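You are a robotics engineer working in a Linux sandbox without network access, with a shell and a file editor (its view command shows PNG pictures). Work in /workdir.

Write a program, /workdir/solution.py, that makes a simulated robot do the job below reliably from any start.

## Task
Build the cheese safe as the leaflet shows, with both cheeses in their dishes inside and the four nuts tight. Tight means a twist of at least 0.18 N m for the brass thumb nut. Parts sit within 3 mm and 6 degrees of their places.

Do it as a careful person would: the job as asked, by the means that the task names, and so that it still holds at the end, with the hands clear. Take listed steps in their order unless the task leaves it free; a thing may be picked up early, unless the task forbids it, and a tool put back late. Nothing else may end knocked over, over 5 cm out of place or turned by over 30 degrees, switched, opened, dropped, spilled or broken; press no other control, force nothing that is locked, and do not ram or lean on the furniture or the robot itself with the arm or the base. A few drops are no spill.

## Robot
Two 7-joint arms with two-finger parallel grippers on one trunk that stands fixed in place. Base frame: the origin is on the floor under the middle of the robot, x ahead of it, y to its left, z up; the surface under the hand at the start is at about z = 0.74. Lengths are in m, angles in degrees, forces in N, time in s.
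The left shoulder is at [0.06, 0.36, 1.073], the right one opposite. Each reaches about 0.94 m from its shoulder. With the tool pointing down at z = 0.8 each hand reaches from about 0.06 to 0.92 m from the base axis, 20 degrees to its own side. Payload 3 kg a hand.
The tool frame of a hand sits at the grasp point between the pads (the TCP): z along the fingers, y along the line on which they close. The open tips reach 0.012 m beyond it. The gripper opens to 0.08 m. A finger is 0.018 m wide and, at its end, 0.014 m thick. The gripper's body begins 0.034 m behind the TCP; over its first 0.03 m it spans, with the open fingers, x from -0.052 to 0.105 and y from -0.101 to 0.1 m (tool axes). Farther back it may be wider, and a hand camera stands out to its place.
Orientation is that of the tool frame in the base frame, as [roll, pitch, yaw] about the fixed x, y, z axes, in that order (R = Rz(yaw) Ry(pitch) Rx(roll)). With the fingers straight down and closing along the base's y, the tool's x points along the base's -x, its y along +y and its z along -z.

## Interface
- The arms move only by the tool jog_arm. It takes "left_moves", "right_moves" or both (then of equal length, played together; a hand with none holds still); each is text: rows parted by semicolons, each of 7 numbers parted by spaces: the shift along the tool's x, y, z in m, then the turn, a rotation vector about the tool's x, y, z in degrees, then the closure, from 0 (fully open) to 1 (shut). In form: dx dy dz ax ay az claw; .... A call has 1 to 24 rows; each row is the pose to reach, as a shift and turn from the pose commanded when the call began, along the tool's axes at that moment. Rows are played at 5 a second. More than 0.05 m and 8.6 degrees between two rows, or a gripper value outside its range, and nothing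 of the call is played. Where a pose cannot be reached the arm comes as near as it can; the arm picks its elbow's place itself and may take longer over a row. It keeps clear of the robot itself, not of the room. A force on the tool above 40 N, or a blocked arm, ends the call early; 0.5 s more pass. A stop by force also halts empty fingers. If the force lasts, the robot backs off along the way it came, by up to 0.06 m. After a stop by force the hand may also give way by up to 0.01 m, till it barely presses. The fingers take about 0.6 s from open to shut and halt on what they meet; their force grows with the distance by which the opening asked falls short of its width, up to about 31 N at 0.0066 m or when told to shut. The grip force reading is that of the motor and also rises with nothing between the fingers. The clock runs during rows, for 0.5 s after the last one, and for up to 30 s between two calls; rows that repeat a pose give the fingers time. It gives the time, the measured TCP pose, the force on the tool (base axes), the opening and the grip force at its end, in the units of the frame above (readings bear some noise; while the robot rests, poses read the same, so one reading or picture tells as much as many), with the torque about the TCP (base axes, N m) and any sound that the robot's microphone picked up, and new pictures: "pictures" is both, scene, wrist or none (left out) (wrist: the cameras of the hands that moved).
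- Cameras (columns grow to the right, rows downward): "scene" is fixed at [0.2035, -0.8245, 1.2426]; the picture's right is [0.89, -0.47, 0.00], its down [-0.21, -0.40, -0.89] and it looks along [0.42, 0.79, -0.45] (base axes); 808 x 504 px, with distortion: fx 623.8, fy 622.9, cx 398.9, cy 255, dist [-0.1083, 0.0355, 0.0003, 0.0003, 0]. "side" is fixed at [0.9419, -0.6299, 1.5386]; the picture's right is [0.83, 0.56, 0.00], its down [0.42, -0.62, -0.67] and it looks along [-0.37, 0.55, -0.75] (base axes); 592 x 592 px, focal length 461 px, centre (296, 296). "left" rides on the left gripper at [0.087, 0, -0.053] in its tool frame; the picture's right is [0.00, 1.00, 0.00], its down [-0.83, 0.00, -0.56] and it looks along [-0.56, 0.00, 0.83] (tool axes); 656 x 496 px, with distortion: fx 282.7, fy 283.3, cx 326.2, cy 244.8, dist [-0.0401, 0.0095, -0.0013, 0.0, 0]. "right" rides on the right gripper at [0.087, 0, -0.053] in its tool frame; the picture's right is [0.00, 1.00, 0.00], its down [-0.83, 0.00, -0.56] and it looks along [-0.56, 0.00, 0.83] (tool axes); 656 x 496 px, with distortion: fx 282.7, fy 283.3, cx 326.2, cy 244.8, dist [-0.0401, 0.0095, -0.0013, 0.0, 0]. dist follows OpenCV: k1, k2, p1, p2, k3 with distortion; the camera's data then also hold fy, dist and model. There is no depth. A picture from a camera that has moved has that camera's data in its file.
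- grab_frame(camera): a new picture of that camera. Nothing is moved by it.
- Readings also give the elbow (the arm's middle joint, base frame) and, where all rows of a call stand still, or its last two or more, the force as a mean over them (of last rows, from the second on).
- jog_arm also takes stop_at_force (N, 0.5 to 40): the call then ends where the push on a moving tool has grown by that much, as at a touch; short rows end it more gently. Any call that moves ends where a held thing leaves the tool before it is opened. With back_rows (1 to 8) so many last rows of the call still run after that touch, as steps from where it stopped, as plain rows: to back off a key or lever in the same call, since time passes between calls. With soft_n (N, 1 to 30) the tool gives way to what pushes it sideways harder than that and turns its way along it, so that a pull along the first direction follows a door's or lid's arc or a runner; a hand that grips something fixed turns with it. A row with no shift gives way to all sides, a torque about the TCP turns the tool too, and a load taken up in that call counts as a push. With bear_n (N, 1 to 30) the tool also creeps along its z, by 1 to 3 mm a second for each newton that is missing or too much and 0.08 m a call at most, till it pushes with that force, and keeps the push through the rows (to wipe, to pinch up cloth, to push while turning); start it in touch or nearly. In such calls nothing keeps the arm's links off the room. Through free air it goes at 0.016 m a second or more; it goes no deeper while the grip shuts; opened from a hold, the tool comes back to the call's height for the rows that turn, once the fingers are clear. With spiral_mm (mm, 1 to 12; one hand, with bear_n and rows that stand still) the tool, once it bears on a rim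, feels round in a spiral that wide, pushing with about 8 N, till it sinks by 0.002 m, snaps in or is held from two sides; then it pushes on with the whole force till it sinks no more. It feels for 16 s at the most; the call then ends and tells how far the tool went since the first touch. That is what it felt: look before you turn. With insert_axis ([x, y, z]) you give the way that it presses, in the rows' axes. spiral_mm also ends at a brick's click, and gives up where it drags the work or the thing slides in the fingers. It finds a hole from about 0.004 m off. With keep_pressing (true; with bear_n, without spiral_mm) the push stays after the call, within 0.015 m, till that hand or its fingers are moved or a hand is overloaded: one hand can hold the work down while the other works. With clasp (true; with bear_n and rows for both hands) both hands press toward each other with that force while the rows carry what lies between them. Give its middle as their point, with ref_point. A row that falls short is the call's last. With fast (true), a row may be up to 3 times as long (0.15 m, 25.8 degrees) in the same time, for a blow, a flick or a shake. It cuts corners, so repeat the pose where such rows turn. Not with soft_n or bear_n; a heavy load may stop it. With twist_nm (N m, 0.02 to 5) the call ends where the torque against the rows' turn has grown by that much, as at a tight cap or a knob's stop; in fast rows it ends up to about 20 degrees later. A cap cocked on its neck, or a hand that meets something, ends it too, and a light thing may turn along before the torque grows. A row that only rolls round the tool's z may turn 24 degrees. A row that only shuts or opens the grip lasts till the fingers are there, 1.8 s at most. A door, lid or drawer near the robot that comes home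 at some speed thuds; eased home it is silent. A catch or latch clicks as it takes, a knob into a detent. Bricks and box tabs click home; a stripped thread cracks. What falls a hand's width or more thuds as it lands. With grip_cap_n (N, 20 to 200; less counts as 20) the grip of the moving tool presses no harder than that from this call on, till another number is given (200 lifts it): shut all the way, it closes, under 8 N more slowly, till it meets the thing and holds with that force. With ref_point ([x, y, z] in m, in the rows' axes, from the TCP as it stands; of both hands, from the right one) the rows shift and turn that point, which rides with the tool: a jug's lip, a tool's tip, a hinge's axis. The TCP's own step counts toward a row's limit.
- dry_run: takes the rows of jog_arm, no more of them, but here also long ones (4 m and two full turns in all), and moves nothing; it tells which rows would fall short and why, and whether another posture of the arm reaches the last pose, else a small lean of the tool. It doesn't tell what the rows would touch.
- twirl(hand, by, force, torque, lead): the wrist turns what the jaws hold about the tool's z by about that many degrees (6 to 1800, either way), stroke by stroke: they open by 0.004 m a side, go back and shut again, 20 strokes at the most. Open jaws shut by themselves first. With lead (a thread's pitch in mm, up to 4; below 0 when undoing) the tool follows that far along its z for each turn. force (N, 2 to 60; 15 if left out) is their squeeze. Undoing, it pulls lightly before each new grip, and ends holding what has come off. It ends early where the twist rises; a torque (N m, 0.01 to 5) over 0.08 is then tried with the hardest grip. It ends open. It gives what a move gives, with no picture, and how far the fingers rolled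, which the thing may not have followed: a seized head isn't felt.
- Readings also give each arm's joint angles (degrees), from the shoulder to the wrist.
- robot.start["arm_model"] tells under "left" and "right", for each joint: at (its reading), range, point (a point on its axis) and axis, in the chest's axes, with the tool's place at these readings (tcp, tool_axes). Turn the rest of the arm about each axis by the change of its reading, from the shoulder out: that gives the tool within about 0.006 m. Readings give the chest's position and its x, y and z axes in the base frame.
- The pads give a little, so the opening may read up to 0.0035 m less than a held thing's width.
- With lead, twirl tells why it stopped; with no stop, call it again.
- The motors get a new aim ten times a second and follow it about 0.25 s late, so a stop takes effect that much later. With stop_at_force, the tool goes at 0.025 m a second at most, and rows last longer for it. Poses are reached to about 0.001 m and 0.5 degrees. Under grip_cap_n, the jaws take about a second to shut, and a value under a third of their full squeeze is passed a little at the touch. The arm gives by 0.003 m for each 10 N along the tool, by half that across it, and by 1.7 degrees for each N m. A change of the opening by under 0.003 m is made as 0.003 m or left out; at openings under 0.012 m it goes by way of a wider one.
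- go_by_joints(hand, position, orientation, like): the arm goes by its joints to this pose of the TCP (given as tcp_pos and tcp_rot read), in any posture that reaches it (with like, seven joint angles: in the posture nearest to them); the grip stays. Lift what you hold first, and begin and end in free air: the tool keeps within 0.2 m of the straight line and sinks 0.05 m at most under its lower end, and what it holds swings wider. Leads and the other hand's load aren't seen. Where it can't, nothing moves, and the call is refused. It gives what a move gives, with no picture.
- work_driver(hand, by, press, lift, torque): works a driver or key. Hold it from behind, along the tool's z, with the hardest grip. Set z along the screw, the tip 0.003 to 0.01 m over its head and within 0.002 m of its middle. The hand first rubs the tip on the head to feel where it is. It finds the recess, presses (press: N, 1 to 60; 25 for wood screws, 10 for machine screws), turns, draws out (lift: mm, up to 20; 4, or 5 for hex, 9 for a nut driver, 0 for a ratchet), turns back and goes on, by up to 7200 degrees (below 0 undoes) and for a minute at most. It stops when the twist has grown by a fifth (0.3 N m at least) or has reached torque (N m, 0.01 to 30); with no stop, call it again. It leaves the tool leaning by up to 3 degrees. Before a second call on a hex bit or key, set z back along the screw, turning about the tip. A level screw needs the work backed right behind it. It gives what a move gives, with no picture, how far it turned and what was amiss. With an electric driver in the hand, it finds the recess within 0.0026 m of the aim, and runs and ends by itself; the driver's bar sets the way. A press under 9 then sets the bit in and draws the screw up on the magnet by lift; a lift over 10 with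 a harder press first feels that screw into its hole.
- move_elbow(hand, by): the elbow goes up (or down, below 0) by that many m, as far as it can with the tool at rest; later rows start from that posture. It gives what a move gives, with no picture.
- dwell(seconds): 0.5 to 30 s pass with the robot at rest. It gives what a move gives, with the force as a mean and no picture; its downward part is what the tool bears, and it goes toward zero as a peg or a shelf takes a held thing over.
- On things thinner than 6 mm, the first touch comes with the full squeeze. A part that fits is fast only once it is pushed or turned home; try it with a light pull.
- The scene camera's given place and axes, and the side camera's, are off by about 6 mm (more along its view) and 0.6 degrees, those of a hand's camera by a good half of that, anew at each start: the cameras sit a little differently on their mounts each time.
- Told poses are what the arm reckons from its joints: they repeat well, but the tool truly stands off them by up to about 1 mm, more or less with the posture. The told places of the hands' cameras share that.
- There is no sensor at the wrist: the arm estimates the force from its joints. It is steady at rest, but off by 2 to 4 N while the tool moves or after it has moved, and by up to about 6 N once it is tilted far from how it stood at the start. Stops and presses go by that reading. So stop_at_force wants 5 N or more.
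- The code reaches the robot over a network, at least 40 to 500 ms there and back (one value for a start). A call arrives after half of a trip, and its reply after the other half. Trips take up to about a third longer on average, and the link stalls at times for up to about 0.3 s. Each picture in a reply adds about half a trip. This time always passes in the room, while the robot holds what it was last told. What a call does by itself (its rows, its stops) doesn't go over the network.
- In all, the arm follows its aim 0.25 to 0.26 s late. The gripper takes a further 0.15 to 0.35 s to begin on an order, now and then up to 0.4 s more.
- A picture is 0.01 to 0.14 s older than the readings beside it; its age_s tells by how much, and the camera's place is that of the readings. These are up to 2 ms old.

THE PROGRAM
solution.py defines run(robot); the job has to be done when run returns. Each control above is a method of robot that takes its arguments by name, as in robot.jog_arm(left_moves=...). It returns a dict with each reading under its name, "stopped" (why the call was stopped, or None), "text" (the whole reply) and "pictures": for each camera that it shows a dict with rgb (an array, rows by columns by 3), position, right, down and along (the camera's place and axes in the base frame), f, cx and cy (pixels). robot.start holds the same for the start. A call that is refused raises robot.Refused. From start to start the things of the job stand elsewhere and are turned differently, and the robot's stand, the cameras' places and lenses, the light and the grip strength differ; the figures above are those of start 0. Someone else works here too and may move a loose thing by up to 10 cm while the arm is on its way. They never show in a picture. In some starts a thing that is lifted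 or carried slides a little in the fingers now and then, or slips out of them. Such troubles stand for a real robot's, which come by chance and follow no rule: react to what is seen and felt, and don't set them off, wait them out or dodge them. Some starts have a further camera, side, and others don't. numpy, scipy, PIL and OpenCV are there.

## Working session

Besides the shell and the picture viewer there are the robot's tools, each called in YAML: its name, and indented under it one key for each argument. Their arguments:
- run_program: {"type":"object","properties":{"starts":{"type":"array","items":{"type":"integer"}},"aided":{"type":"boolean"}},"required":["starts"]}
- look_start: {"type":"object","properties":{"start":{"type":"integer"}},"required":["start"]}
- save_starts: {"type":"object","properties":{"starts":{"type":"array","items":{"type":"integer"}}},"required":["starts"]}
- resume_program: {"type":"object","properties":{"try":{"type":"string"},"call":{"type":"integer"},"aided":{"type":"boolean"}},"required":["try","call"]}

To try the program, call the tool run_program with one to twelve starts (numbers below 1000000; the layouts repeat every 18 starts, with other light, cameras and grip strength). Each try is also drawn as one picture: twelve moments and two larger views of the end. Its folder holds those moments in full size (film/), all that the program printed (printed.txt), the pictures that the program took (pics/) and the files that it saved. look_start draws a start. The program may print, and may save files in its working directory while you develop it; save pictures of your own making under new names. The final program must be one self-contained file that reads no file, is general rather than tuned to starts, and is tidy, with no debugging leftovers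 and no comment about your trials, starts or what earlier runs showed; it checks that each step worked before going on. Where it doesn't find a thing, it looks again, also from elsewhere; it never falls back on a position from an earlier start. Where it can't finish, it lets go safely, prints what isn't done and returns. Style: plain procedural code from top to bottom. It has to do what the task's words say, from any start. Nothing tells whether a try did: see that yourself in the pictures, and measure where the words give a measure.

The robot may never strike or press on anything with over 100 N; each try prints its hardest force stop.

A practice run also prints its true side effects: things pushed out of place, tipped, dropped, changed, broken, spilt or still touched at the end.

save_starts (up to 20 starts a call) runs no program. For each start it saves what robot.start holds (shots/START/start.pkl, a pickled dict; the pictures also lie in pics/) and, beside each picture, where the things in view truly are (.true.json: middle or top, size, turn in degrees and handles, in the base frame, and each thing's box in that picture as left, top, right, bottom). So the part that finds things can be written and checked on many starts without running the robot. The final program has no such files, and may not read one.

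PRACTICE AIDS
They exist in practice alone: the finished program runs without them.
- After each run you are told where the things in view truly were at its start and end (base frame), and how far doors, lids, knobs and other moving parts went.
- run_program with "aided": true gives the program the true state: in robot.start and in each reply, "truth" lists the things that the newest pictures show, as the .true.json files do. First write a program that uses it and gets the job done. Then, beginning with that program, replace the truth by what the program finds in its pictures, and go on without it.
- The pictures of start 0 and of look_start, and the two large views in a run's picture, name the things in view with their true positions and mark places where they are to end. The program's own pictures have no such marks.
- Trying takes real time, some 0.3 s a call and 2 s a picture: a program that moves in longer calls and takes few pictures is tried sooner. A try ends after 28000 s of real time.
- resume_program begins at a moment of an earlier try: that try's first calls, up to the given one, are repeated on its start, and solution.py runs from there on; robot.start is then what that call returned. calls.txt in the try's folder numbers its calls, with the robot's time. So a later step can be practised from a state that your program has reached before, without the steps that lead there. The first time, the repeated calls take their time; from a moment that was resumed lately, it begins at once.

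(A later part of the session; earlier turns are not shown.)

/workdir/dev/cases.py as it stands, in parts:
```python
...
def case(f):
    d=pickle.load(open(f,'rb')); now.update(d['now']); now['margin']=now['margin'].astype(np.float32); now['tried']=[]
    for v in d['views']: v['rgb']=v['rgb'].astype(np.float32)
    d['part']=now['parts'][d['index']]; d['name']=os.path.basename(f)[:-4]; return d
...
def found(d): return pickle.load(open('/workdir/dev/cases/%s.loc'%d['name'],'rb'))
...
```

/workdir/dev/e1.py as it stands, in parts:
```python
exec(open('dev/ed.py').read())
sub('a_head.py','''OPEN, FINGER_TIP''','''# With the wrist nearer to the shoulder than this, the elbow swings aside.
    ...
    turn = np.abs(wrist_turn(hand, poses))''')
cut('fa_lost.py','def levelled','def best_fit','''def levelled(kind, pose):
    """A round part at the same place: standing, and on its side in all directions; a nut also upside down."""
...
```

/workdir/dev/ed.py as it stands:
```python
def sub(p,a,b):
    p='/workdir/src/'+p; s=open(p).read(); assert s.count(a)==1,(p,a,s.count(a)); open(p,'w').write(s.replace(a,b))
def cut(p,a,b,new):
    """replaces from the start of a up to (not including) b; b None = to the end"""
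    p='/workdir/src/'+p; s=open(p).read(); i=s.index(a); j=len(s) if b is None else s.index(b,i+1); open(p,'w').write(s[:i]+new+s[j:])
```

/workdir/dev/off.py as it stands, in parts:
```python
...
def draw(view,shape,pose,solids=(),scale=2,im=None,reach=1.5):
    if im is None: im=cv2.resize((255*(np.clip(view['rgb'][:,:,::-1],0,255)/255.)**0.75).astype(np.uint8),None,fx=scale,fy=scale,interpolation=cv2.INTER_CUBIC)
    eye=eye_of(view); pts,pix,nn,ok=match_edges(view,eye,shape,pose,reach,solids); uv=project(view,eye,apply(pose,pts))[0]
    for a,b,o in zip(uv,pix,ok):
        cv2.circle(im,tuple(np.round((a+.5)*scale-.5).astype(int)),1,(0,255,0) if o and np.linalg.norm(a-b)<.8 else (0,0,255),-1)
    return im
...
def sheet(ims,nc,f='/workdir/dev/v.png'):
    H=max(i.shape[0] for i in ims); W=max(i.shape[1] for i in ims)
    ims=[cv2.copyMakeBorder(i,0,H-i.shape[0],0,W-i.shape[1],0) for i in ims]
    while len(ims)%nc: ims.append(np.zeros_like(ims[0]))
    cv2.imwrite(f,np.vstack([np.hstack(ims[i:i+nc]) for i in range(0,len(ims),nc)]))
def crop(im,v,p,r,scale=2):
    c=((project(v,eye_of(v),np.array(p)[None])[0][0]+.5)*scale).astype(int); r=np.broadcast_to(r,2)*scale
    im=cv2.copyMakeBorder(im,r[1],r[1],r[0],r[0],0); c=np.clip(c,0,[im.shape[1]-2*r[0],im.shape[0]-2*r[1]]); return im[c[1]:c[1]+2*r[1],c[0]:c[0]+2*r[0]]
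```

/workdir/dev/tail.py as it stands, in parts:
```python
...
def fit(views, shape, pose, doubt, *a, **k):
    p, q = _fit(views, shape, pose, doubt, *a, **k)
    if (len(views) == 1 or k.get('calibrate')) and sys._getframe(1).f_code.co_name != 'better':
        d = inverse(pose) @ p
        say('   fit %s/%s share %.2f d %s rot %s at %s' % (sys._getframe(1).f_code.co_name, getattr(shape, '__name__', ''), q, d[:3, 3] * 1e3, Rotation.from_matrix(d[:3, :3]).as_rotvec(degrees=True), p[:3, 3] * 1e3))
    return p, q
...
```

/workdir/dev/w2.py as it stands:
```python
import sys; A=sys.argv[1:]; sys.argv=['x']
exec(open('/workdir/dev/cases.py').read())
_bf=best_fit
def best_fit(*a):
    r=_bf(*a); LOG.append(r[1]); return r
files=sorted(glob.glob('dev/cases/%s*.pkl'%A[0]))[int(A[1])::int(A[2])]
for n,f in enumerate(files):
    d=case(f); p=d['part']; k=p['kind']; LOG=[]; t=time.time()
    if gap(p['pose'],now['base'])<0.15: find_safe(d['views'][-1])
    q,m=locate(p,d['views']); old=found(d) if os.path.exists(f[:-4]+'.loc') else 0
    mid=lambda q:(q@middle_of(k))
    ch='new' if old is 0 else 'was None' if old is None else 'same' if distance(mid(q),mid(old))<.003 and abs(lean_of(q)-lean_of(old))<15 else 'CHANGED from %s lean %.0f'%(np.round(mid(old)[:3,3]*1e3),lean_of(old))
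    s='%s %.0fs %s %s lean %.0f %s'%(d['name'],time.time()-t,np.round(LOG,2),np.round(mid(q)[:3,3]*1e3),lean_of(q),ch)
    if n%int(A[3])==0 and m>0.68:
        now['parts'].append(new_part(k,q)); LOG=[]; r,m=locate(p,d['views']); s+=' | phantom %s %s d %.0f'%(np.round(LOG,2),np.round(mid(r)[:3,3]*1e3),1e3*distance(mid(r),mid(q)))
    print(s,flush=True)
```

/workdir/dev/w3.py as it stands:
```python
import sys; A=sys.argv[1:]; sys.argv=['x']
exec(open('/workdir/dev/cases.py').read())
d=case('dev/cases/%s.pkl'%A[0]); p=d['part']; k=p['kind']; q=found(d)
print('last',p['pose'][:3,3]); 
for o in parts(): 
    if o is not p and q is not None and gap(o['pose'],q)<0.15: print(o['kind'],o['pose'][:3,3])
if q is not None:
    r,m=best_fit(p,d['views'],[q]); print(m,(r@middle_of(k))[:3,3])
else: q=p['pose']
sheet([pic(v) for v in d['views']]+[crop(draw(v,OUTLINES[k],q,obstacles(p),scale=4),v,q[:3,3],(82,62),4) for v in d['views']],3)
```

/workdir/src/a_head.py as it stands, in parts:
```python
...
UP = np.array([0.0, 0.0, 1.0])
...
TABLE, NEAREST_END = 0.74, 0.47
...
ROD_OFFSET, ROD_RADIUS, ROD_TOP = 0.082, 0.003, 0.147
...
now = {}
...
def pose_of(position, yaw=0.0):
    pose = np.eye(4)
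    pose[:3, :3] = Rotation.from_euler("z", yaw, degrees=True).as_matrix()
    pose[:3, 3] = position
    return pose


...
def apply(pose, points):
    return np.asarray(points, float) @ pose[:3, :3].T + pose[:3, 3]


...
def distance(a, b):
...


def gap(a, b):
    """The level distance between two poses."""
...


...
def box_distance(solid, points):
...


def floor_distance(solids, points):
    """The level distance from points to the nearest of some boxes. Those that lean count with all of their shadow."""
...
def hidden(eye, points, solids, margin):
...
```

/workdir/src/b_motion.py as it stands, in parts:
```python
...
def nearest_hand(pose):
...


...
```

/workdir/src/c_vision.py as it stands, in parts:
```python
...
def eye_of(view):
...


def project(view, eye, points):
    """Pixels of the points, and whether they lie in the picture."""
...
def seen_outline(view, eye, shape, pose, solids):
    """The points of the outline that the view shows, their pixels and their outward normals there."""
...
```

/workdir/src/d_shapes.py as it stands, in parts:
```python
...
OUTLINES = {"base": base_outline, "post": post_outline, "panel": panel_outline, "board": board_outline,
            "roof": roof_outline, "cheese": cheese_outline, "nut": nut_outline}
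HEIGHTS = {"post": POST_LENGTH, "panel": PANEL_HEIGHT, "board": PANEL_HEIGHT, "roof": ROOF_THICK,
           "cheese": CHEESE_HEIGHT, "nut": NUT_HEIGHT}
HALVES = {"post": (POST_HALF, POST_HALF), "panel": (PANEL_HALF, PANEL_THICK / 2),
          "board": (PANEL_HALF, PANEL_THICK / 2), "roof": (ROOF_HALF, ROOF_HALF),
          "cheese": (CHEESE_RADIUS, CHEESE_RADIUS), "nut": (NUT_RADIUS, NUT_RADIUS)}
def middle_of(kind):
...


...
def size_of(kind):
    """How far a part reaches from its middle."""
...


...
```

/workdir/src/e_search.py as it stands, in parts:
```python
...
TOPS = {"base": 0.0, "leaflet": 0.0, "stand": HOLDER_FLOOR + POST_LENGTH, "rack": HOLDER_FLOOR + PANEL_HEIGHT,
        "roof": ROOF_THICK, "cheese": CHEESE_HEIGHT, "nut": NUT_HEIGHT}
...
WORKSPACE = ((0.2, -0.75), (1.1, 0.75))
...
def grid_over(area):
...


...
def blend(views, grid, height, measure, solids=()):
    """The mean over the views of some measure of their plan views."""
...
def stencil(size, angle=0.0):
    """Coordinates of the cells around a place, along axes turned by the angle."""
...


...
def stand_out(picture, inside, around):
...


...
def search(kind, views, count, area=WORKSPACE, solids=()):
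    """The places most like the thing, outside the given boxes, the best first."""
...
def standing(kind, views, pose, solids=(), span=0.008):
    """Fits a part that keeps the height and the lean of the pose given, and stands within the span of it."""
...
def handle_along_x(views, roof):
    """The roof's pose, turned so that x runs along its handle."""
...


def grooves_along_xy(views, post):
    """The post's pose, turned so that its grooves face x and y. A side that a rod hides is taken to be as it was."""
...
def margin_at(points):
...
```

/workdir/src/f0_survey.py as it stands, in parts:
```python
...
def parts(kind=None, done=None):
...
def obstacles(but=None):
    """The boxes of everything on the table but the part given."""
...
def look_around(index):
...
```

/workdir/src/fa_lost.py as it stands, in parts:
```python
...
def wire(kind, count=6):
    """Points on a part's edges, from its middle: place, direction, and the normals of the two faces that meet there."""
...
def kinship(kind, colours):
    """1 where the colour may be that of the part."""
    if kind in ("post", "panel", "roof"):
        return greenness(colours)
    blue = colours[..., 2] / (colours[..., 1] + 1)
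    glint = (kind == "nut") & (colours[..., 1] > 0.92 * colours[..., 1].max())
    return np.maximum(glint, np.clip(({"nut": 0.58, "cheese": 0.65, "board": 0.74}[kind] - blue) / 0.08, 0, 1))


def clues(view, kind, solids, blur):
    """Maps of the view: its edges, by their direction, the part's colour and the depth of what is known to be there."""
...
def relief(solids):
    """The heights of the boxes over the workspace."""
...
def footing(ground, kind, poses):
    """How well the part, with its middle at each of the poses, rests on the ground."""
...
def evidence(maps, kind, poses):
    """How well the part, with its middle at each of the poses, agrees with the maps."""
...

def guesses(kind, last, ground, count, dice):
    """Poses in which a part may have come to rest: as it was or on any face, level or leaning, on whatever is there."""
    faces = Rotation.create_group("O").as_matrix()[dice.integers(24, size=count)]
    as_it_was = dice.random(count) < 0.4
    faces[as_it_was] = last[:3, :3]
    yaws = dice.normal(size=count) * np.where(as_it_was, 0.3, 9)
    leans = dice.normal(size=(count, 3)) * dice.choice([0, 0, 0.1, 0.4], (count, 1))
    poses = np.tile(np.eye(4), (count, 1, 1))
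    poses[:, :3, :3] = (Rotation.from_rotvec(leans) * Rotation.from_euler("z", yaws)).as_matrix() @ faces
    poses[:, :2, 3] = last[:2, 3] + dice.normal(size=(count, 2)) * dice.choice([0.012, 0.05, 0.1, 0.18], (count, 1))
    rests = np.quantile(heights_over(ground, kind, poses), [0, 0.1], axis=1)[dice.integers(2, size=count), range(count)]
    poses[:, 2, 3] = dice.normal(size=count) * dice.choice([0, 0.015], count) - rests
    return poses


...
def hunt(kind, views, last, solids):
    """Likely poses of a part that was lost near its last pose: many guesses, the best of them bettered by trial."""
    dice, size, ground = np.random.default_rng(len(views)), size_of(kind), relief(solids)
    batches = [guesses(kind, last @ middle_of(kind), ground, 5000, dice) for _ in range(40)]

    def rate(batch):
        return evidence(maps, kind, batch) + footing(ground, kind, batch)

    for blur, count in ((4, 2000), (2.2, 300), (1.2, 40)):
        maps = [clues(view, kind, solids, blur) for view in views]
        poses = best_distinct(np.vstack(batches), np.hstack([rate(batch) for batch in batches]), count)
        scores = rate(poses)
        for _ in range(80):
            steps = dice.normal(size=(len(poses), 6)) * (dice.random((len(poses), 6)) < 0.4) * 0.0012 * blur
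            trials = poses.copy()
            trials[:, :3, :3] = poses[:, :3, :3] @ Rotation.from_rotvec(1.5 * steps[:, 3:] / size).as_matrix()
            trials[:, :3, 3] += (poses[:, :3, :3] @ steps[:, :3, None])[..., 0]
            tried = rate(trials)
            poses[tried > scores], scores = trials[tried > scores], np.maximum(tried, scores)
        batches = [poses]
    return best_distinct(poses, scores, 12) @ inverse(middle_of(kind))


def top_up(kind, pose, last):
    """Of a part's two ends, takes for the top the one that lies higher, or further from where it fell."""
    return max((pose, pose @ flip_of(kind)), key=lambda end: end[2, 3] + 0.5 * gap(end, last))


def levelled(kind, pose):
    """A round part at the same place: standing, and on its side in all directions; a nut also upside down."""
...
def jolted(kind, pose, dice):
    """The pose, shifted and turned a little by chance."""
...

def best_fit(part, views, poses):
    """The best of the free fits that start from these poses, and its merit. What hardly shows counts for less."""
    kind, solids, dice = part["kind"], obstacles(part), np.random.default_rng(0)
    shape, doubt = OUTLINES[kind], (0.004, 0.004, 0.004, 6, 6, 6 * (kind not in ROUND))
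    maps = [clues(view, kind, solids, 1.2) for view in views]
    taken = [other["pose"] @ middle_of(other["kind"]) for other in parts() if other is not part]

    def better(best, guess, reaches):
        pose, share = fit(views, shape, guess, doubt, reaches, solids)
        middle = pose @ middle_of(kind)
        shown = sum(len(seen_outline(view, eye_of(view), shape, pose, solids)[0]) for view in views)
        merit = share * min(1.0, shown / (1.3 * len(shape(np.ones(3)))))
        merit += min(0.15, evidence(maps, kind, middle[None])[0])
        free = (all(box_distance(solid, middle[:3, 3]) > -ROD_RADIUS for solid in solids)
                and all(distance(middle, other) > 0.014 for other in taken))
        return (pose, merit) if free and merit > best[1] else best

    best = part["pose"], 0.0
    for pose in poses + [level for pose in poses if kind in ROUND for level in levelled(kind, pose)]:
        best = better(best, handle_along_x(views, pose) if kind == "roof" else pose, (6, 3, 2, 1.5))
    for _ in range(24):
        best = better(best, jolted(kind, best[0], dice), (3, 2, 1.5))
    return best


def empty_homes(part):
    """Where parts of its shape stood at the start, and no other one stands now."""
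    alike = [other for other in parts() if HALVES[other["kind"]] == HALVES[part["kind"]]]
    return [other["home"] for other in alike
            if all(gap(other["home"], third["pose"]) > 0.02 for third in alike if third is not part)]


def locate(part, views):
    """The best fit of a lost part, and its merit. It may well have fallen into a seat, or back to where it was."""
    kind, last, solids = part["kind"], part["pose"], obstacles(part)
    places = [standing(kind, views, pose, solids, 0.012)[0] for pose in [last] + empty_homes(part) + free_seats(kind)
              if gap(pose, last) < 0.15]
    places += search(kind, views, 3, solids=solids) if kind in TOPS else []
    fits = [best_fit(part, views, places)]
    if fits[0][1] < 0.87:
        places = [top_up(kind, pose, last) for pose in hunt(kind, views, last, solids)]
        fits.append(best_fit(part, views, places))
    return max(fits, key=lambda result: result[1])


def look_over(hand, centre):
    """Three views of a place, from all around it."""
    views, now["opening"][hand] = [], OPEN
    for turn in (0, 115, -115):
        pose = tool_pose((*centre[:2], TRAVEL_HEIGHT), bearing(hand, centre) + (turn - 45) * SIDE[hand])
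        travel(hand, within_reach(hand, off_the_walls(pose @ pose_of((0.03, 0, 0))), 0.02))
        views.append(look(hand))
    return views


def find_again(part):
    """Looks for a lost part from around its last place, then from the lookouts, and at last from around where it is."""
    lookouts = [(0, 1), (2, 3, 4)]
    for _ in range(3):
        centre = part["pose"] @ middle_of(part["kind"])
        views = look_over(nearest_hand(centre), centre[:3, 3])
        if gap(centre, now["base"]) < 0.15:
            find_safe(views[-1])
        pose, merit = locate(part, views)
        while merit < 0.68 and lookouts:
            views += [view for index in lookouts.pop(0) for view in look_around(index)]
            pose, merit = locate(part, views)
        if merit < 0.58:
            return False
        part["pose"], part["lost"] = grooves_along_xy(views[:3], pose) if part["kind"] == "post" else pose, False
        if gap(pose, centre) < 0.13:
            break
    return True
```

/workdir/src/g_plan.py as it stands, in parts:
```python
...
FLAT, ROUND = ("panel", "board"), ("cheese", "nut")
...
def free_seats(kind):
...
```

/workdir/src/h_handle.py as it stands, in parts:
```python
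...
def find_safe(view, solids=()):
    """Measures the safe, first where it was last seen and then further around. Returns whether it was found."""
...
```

View /workdir/dev/v2.png

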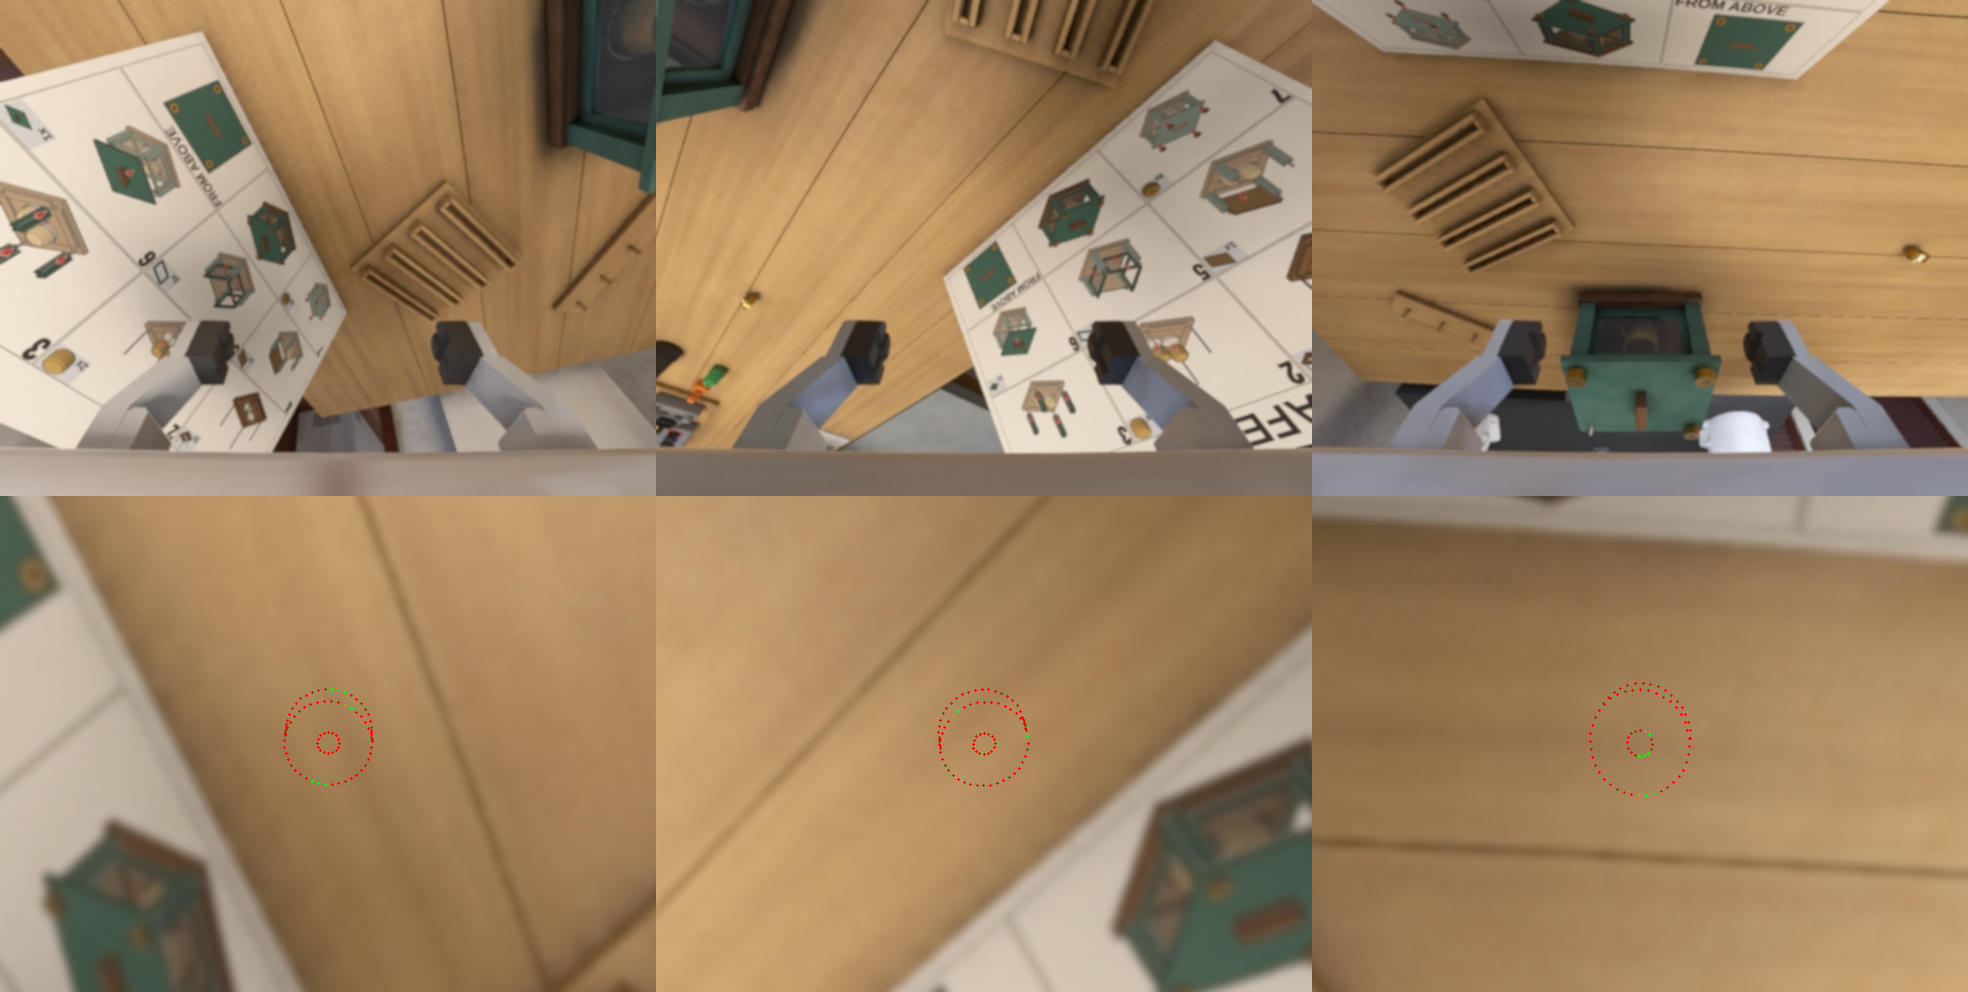

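```bash
cd /workdir && export OMP_NUM_THREADS=1 && cat > /tmp/e.py <<'EOF'
exec(open('dev/ed.py').read())
sub('fa_lost.py','(colours[..., 1] > 0.92 * colours[..., 1].max())','(colours[..., 1] > 210)')
sub('fa_lost.py','''def guesses(kind, last, ground, count, dice):
    """Poses in which a part may have come to rest: as it was or on any face, level or leaning, on whatever is there."""
''','''def patches(kind, views, solids, count, dice):
    """Places on the free table, drawn by chance from where the part's colour shows."""
    grid = grid_over(WORKSPACE)
    colour = blend(views, grid, min(*HALVES[kind], HEIGHTS[kind]), functools.partial(kinship, kind), solids)
    odds = (ndimage.minimum_filter(colour, 4) ** 3 * (floor_distance(solids, grid) > 0) * (now["margin"] > 0)).ravel()
    return grid.reshape(-1, 3)[np.searchsorted(np.cumsum(odds), dice.random(count) * odds.sum() * 0.999), :2]


def guesses(kind, last, spots, ground, count, dice):
    """Poses in which a part may have come to rest: as it was or on any face, level or leaning, on whatever is there.

    Most are around its last pose, the others at the spots.
    """
''')
sub('fa_lost.py','''    rests = np.quantile(''','''    poses[:len(spots), :2, 3] = spots + dice.normal(size=spots.shape) * 0.25 * size_of(kind)
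    rests = np.quantile(''')
sub('fa_lost.py','''    batches = [guesses(kind, last @ middle_of(kind), ground, 5000, dice) for _ in range(40)]
''','''    batches = [guesses(kind, last @ middle_of(kind), spots, ground, 5000, dice)
               for spots in np.split(patches(kind, views, solids, 20000, dice), 40)]
''')
EOF
python3 /tmp/e.py; sed -i 's/old is 0/isinstance(old,int)/' dev/w2.py; (for c in nut_502_396 nut_199_043 nut_708_397 nut_708_493; do python3 dev/w2.py $c 0 1 1; done > dev/l1.txt 2>&1 &);  for c in nut_502_420 nut_708_443 nut_708_519 nut_505_155; do python3 dev/w2.py $c 0 1 1; done; sleep 10; cat dev/l1.txt
```

```text
nut_502_420 40s [0.   0.73] [ 662. -735.  758.] lean 156 was None | phantom [0.   0.49] [535.  -4. 894.] d 754
nut_708_443 40s [0.   0.81] [ 746. -522.  766.] lean 154 new | phantom [0.  0.5] [ 613. -206.  760.] d 343
nut_708_519 40s [0.33 0.81] [577. 204. 768.] lean 48 new | phantom [0.33 0.77] [603. 206. 771.] d 27
nut_505_155 40s [0.75 0.42] [ 660. -389.  751.] lean 90 same | phantom [0.   0.56] [592. -88. 760.] d 309
nut_502_396 41s [0.   0.68] [ 666. -718.  779.] lean 84 was None | phantom [0.   0.57] [530.  -3. 886.] d 735
nut_199_043 43s [0.53 0.99] [651. -22. 775.] lean 179 CHANGED from [ 393. -198.  758.] lean 3 | phantom [0.53 0.8 ] [744. 358. 776.] d 391
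nut_708_397 40s [0.75 0.57] [ 582. -130.  753.] lean 89 new | phantom [0.   0.57] [ 741. -540.  780.] d 440
nut_708_493 41s [0.73 0.87] [811. 380. 803.] lean 62 new | phantom [0.73 0.9 ] [797. 360. 822.] d 30
```

```bash
cd /workdir && export OMP_NUM_THREADS=1 && cat > /tmp/e.py <<'EOF'
exec(open('dev/ed.py').read())
cut('fa_lost.py','def best_fit(','def empty_homes(','''def closest(views, pose, solids):
    """The four views that show a place from nearest by, and how far they are from it."""
    eyes, point = [eye_of(view) for view in views], pose[None, :3, 3]
    ranges = np.array([distance(eye, pose) for eye in eyes])
    flaws = [0.3 * hidden(eye[:3, 3], point, view["solids"] + solids, 0)[0] - project(view, eye, point)[1][0]
             for view, eye in zip(views, eyes)]
    order = np.argsort(ranges + flaws)[:4]
    return [views[index] for index in order], ranges[order].mean()


def best_fit(part, views, poses):
    """The best of the free fits that start from these poses, and its merit.

    What hardly shows or is seen from afar counts for less, and so does what lies far off and not on the table.
    """
    kind, solids, dice = part["kind"], obstacles(part), np.random.default_rng(0)
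    shape, doubt = OUTLINES[kind], (0.004, 0.004, 0.004, 6, 6, 6 * (kind not in ROUND))
    views = [dict(view, clues=clues(view, kind, solids, 1.2)) for view in views]
    taken = [other["pose"] @ middle_of(other["kind"]) for other in parts() if other is not part]

    def better(best, guess, reaches):
        near, away = closest(views, guess, solids)
        pose, share = fit(near, shape, guess, doubt, reaches, solids)
        middle = pose @ middle_of(kind)
        shown = sum(len(seen_outline(view, eye_of(view), shape, pose, solids)[0]) for view in near)
        aloft = gap(middle, part["pose"]) > 0.2 and apply(middle, wire(kind)[:, :3])[:, 2].min() > TABLE + 0.006
        merit = (share * min(1.0, shown / (1.3 * len(shape(np.ones(3))))) - 0.3 * max(0.0, away - 0.4) - 0.15 * aloft
                 + min(0.15, evidence([view["clues"] for view in near], kind, middle[None])[0]))
        free = (all(box_distance(solid, middle[:3, 3]) > -ROD_RADIUS for solid in solids)
                and all(distance(middle, other) > 0.014 for other in taken))
        return (pose, merit) if free and merit > best[1] else best

    best = part["pose"], 0.0
    for pose in poses + [level for pose in poses if kind in ROUND for level in levelled(kind, pose)]:
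        best = better(best, handle_along_x(views, pose) if kind == "roof" else pose, (6, 3, 2, 1.5))
    for _ in range(24):
        best = better(best, jolted(kind, best[0], dice), (3, 2, 1.5))
    return best


''')
cut('fa_lost.py','def locate(','def look_over(','''def locate(part, views, guess):
    """The best fit of a lost part, and its merit. It may well have fallen into a seat, or back to where it was."""
    kind, last, solids = part["kind"], part["pose"], obstacles(part)
    places = [guess] + [pose for pose in empty_homes(part) + free_seats(kind) if gap(pose, last) < 0.15]
    places = [standing(kind, closest(views, pose, solids)[0], pose, solids, 0.012)[0] for pose in places]
    fits = [best_fit(part, views, places + (search(kind, views, 3, solids=solids) if kind in TOPS else []))]
    if fits[0][1] < 0.87:
        fits.append(best_fit(part, views, [top_up(kind, pose, last) for pose in hunt(kind, views, last, solids)]))
    return max(fits, key=lambda result: result[1])


''')
cut('fa_lost.py','def find_again(',None,'''def find_again(part):
    """Looks for a lost part around its last place, then from the lookouts. It counts as found once seen close by."""
    pose, lookouts, views, visited = part["pose"], [(0, 1), (2, 3, 4)], [], []
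    while all(gap(pose, place) > 0.13 for place in visited):
        if len(visited) == 5:
            return False
        visited.append(pose @ middle_of(part["kind"]))
        views += look_over(nearest_hand(pose), visited[-1][:3, 3])
        if gap(visited[-1], now["base"]) < 0.15:
            find_safe(views[-1])
        pose, merit = locate(part, views, pose)
        while merit < 0.68 and lookouts:
            views += [view for index in lookouts.pop(0) for view in look_around(index)]
            pose, merit = locate(part, views, pose)
    if merit > 0.58:
        part["pose"] = grooves_along_xy(closest(views, pose, [])[0], pose) if part["kind"] == "post" else pose
        part["lost"] = False
    return not part["lost"]


''')
EOF
python3 /tmp/e.py; sed -i "s/locate(p,d\['views'\])/locate(p,d['views'],p['pose'])/g" dev/w2.py dev/cases.py; (for c in nut_502_396 nut_199_043 nut_708_397 nut_708_493; do python3 dev/w2.py $c 0 1 1; done > dev/l1.txt 2>&1 &);  for c in nut_502_420 nut_708_443 nut_708_519 nut_505_155; do python3 dev/w2.py $c 0 1 1; done; sleep 10; cat dev/l1.txt
```

```text
nut_502_420 36s [0.   0.35] [534.  -4. 894.] lean 175 was None
nut_708_443 38s [0.   0.35] [ 754. -543.  760.] lean 114 new
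nut_708_519 37s [0.33 0.64] [577. 204. 768.] lean 48 new
nut_505_155 39s [0.75 0.36] [ 660. -389.  751.] lean 90 same | phantom [0.   0.55] [592. -88. 760.] d 309
nut_502_396 36s [0.   0.39] [531.  -3. 887.] lean 3 was None
nut_199_043 40s [0.46 0.99] [651. -22. 775.] lean 179 CHANGED from [ 393. -198.  758.] lean 3 | phantom [0.46 0.58] [ 473. -150.  789.] d 220
nut_708_397 37s [0.75 0.45] [ 582. -130.  753.] lean 89 new | phantom [0.   0.44] [ 766. -587.  756.] d 493
```

```bash
cd /workdir && export OMP_NUM_THREADS=1 && cat dev/l1.txt | tail -1; cat > dev/w4.py <<'EOF'
import sys; A=sys.argv[1:]; sys.argv=['x']
exec(open('/workdir/dev/cases.py').read())
q=found(case('dev/cases/nut_502_332.pkl'))
d=case('dev/cases/nut_502_396.pkl'); p=d['part']; k=kind='nut'; views=d['views']; solids=obstacles(p); M=middle_of(k)
print(q@M, margin_at(q[:3,3]))
q,m=best_fit(p,views,[q]); print(m,q@M,closest(views,q,solids)[1],fit(views,nut_outline,q,(.001,.001,.001,1,1,0),(2,1.5),solids)[1])
ground=relief(solids)
for blur in (4,2.2,1.2):
    maps=[clues(v,k,solids,blur) for v in views]
    print(blur,[evidence([m],k,(q@M)[None]) for m in maps],footing(ground,k,(q@M)[None]))
sp=patches(k,views,solids,20000,np.random.default_rng(0)); print((np.linalg.norm(sp-q[:2,3],axis=1)<0.02).mean())
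grid=grid_over(WORKSPACE); colour=blend(views, grid, 0.0132, functools.partial(kinship, kind), solids)
odds = (ndimage.minimum_filter(colour, 4) ** 3 * (floor_distance(solids, grid) > 0) * (now["margin"] > 0))
g=lambda a:(255*np.clip(a,0,1)).astype(np.uint8)[...,None].repeat(3,2)
sheet([g(colour),g(odds)]+[crop(draw(v,OUTLINES[k],q,obstacles(p),scale=6),v,q[:3,3],(50,30),6) for v in views[1:]],2)
EOF
python3 dev/w4.py
```

```text
nut_708_397 37s [0.75 0.45] [ 582. -130.  753.] lean 89 new | phantom [0.   0.44] [ 766. -587.  756.] d 493
[[-0.005   0.1769  0.9842  0.6399]
 [ 0.0004  0.9842 -0.1769 -0.4879]
 [-1.     -0.0004 -0.005   0.7513]
 [ 0.      0.      0.      1.    ]] 0.25390625
0.5098107361375867 [[ 0.0628  0.1303  0.9895  0.6403]
 [ 0.1443  0.9798 -0.1382 -0.4877]
 [-0.9875  0.1514  0.0427  0.7479]
 [ 0.      0.      0.      1.    ]] 0.5561502906177194 0.586046511627907
4 [array([0.]), array([-0.0693]), array([-0.0119])] [-0.0242]
2.2 [array([0.]), array([-0.039]), array([0.0016])] [-0.0242]
1.2 [array([0.]), array([-0.0379]), array([-0.0239])] [-0.0242]
0.089
```

View /workdir/dev/v.png

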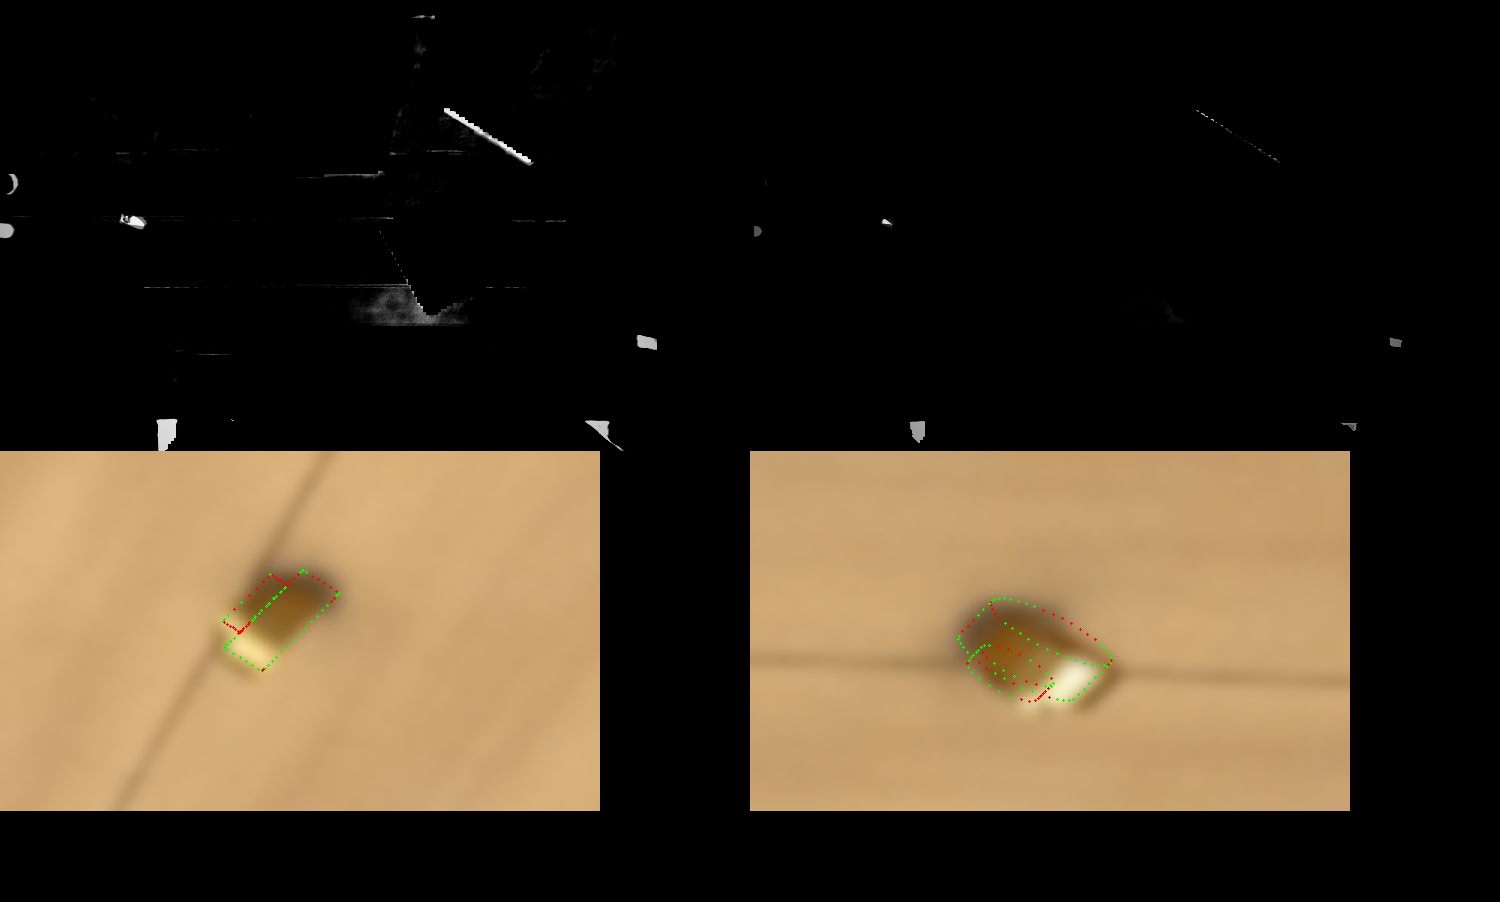

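```bash
cd /workdir && export OMP_NUM_THREADS=1 && cat > /tmp/e.py <<'EOF'
exec(open('dev/ed.py').read())
cut('fa_lost.py','def patches(','    faces = Rotation','''def guesses(kind, last, ground, count, dice):
    """Poses in which a part may have come to rest: as it was or on any face, level or leaning, on whatever is there."""
''')
sub('fa_lost.py','''    poses[:len(spots), :2, 3] = spots + dice.normal(size=spots.shape) * 0.25 * size_of(kind)
''','')
sub('fa_lost.py','''    batches = [guesses(kind, last @ middle_of(kind), spots, ground, 5000, dice)
               for spots in np.split(patches(kind, views, solids, 20000, dice), 40)]
''','''    batches = [guesses(kind, last @ middle_of(kind), ground, 5000, dice) for _ in range(40)]
''')
sub('fa_lost.py','def top_up(','''def patches(kind, views, solids):
    """Where a round part may have rolled to: the places on the free table at which its colour stands out most."""
    grid, radius = grid_over(WORKSPACE), np.hypot(*stencil(2 * HALVES[kind][0])) / HALVES[kind][0]
    colour = blend(views, grid, 0.65 * HEIGHTS[kind], functools.partial(kinship, kind), solids)
    scores = stand_out(colour, radius < 0.7, radius > 1.4) * (floor_distance(solids, grid) > 0) * (now["margin"] > 0)
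    peaks = (scores == ndimage.maximum_filter(scores, 15)) & (scores > 0.2)
    return [pose_of(place + 1.15 * HEIGHTS[kind] * UP) for place in grid[peaks][np.argsort(-scores[peaks])[:4]]]


def top_up(''')
sub('fa_lost.py','''    fits = [best_fit(part, views, places + (search(kind, views, 3, solids=solids) if kind in TOPS else []))]
''','''    places += search(kind, views, 3, solids=solids) if kind in TOPS else []
    places += patches(kind, views, solids) if kind in ROUND else []
    fits = [best_fit(part, views, places)]
''')
EOF
python3 /tmp/e.py; (for c in nut_502_396 nut_199_043 nut_708_397 nut_708_493; do python3 dev/w2.py $c 0 1 1; done > dev/l1.txt 2>&1 &);  for c in nut_502_420 nut_708_443 nut_708_519 nut_505_155; do python3 dev/w2.py $c 0 1 1; done; sleep 30; cat dev/l1.txt
```

```text
nut_502_420 52s [0.5 0.4] [ 640. -488.  748.] lean 89 was None
nut_708_443 43s [0.73 0.41] [ 582. -129.  752.] lean 91 new | phantom [0.37 0.49] [819. 470. 789.] d 646
nut_708_519 51s [0.44 0.49] [752.  49. 756.] lean 86 new
nut_505_155 43s [0.75 0.57] [ 660. -389.  751.] lean 90 same | phantom [0.46 0.39] [1035. -213.  751.] d 414
nut_502_396 53s [0.52 0.35] [ 640. -488.  748.] lean 89 was None
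nut_199_043 45s [0.6  0.99] [651. -22. 775.] lean 179 CHANGED from [ 393. -198.  758.] lean 3 | phantom [0.6  0.59] [1044.  -37.  757.] d 393
nut_708_397 44s [0.75 0.44] [ 582. -131.  753.] lean 89 new | phantom [0.55 0.44] [ 774. -609.  751.] d 516
708_493 36s [0.73 0.69] [ 582. -131.  753.] lean 90 new | phantom [0.   0.65] [816. 381. 792.] d 565
```

```bash
cd /workdir && export OMP_NUM_THREADS=1 && (timeout 560 python3 dev/w2.py '[!n]' 0 6 1000 > dev/l1.txt 2>&1 &) ; timeout 560 python3 dev/w2.py '[!n]' 3 6 1000 > dev/l2.txt 2>&1; sleep 5; cat dev/l1.txt dev/l2.txt | sort | cut -c1-170
```

```text
board_115_167 29s [0.32 1.01] [783.  59. 741.] lean 89 same | phantom [0.32 0.72] [714. 337. 826.] d 299
board_203_218 3s [1.04] [673. -40. 815.] lean 0 same | phantom [0.   0.71] [ 958. -267.  752.] d 370
board_210_169 31s [0.27 0.99] [632. 265. 761.] lean 69 same
board_215_278 33s [0.81 0.63] [836. 191. 797.] lean 6 same
board_404_338 28s [0.04 0.6 ] [495. 286. 811.] lean 14 CHANGED from [666. 169. 794.] lean 19
board_512_383 33s [0.26 0.84] [780. 200. 761.] lean 66 same
cheese_115_065 45s [0.8 0.8] [ 636. -394.  757.] lean 1 same
cheese_206_063 10s [0.92] [568. 165. 759.] lean 0 same
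cheese_213_062 10s [0.9] [509.  32. 788.] lean 12 same
cheese_403_070 42s [0.82 0.81] [ 368. -187.  758.] lean 1 same
cheese_405_100 41s [0.82 0.83] [519. 238. 759.] lean 1 same
cheese_502_073 40s [0.75 0.76] [ 441. -307.  758.] lean 0 same
cheese_512_059 41s [0.7  0.69] [ 455. -264.  759.] lean 1 same
cheese_514_083 42s [0.8 0.8] [ 553. -267.  758.] lean 1 same
cheese_704_046 42s [0.78 0.78] [ 457. -452.  758.] lean 1 new
cheese_708_036 40s [0.87 0.86] [576.  67. 758.] lean 1 new
cheese_708_153 10s [0.9] [ 615. -135.  759.] lean 1 new
panel_200_282 3s [1.12] [644. 335. 798.] lean 0 same
panel_209_219 29s [0.46 0.6 ] [ 610. -355.  755.] lean 90 was None
panel_214_241 28s [0. 1.] [455. -83. 816.] lean 0 same
panel_400_303 4s [1.12] [688. 313. 798.] lean 0 same
panel_405_268 29s [0.02 0.89] [777. 353. 773.] lean 90 same
panel_511_335 4s [1.09] [650. 359. 799.] lean 6 same
panel_513_307 4s [1.04] [537.  11. 793.] lean 60 same
panel_513_358 4s [1.04] [545.   4. 793.] lean 61 same
panel_513_409 4s [1.01] [548.   0. 793.] lean 69 same
panel_513_456 4s [0.93] [547.  -2. 793.] lean 65 same
panel_513_586 3s [1.01] [562. -24. 782.] lean 83 same
panel_514_483 29s [0.   1.01] [662. 176. 758.] lean 76 same
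panel_515_373 28s [0.   0.96] [500.  16. 856.] lean 49 same
post_199_087 24s [0.   1.01] [ 775. -278.  802.] lean 0 CHANGED from [ 562. -213.  798.] lean 87
post_206_135 24s [0.   0.97] [353. 136. 771.] lean 115 same
post_400_152 3s [1.07] [566. 246. 801.] lean 0 same
post_404_255 3s [1.05] [ 480. -191.  751.] lean 90 same
post_511_209 3s [0.98] [ 621. -471.  752.] lean 90 same
post_513_125 3s [1.06] [440. 242. 801.] lean 0 same
post_514_288 3s [1.08] [572. 255. 801.] lean 0 same
post_631_116 3s [1.] [ 779. -302.  801.] lean 0 new
roof_511_393 7s [0.87] [ 672. -197.  745.] lean 0 same
```

```bash
cd /workdir && export OMP_NUM_THREADS=1 && grep -h -E "board_404_338|post_199_087|panel_209_219" dev/loc_*.txt; python3 dev/w3.py board_404_338; cp dev/v.png dev/v2.png; python3 dev/w3.py post_199_087; python3 -c "
import cv2,numpy as np
a,b=cv2.imread('dev/v2.png'),cv2.imread('dev/v.png'); cv2.imwrite('dev/v.png',cv2.resize(np.vstack([a,b]),None,fx=.75,fy=.75,interpolation=cv2.INTER_AREA))"
```

```text
board_404_338 22s [0.01 0.89] lean 19 z 54
panel_209_219 22s [0.43 0.59] None
post_199_087 19s [0.   0.66] lean 87 z 58
last [0.6235 0.1546 1.0293]
panel [0.7175 0.2638 0.845 ]
panel [0.6748 0.2859 0.845 ]
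0.9239307535641548 [0.6666 0.1684 0.7938]
last [ 0.7583 -0.2375  1.0262]
panel [ 0.6112 -0.2156  0.845 ]
panel [ 0.5634 -0.2112  0.845 ]
panel [ 0.5158 -0.2072  0.845 ]
board [ 0.468  -0.2032  0.845 ]
0.0 [ 0.7584 -0.2374  0.9762]
```

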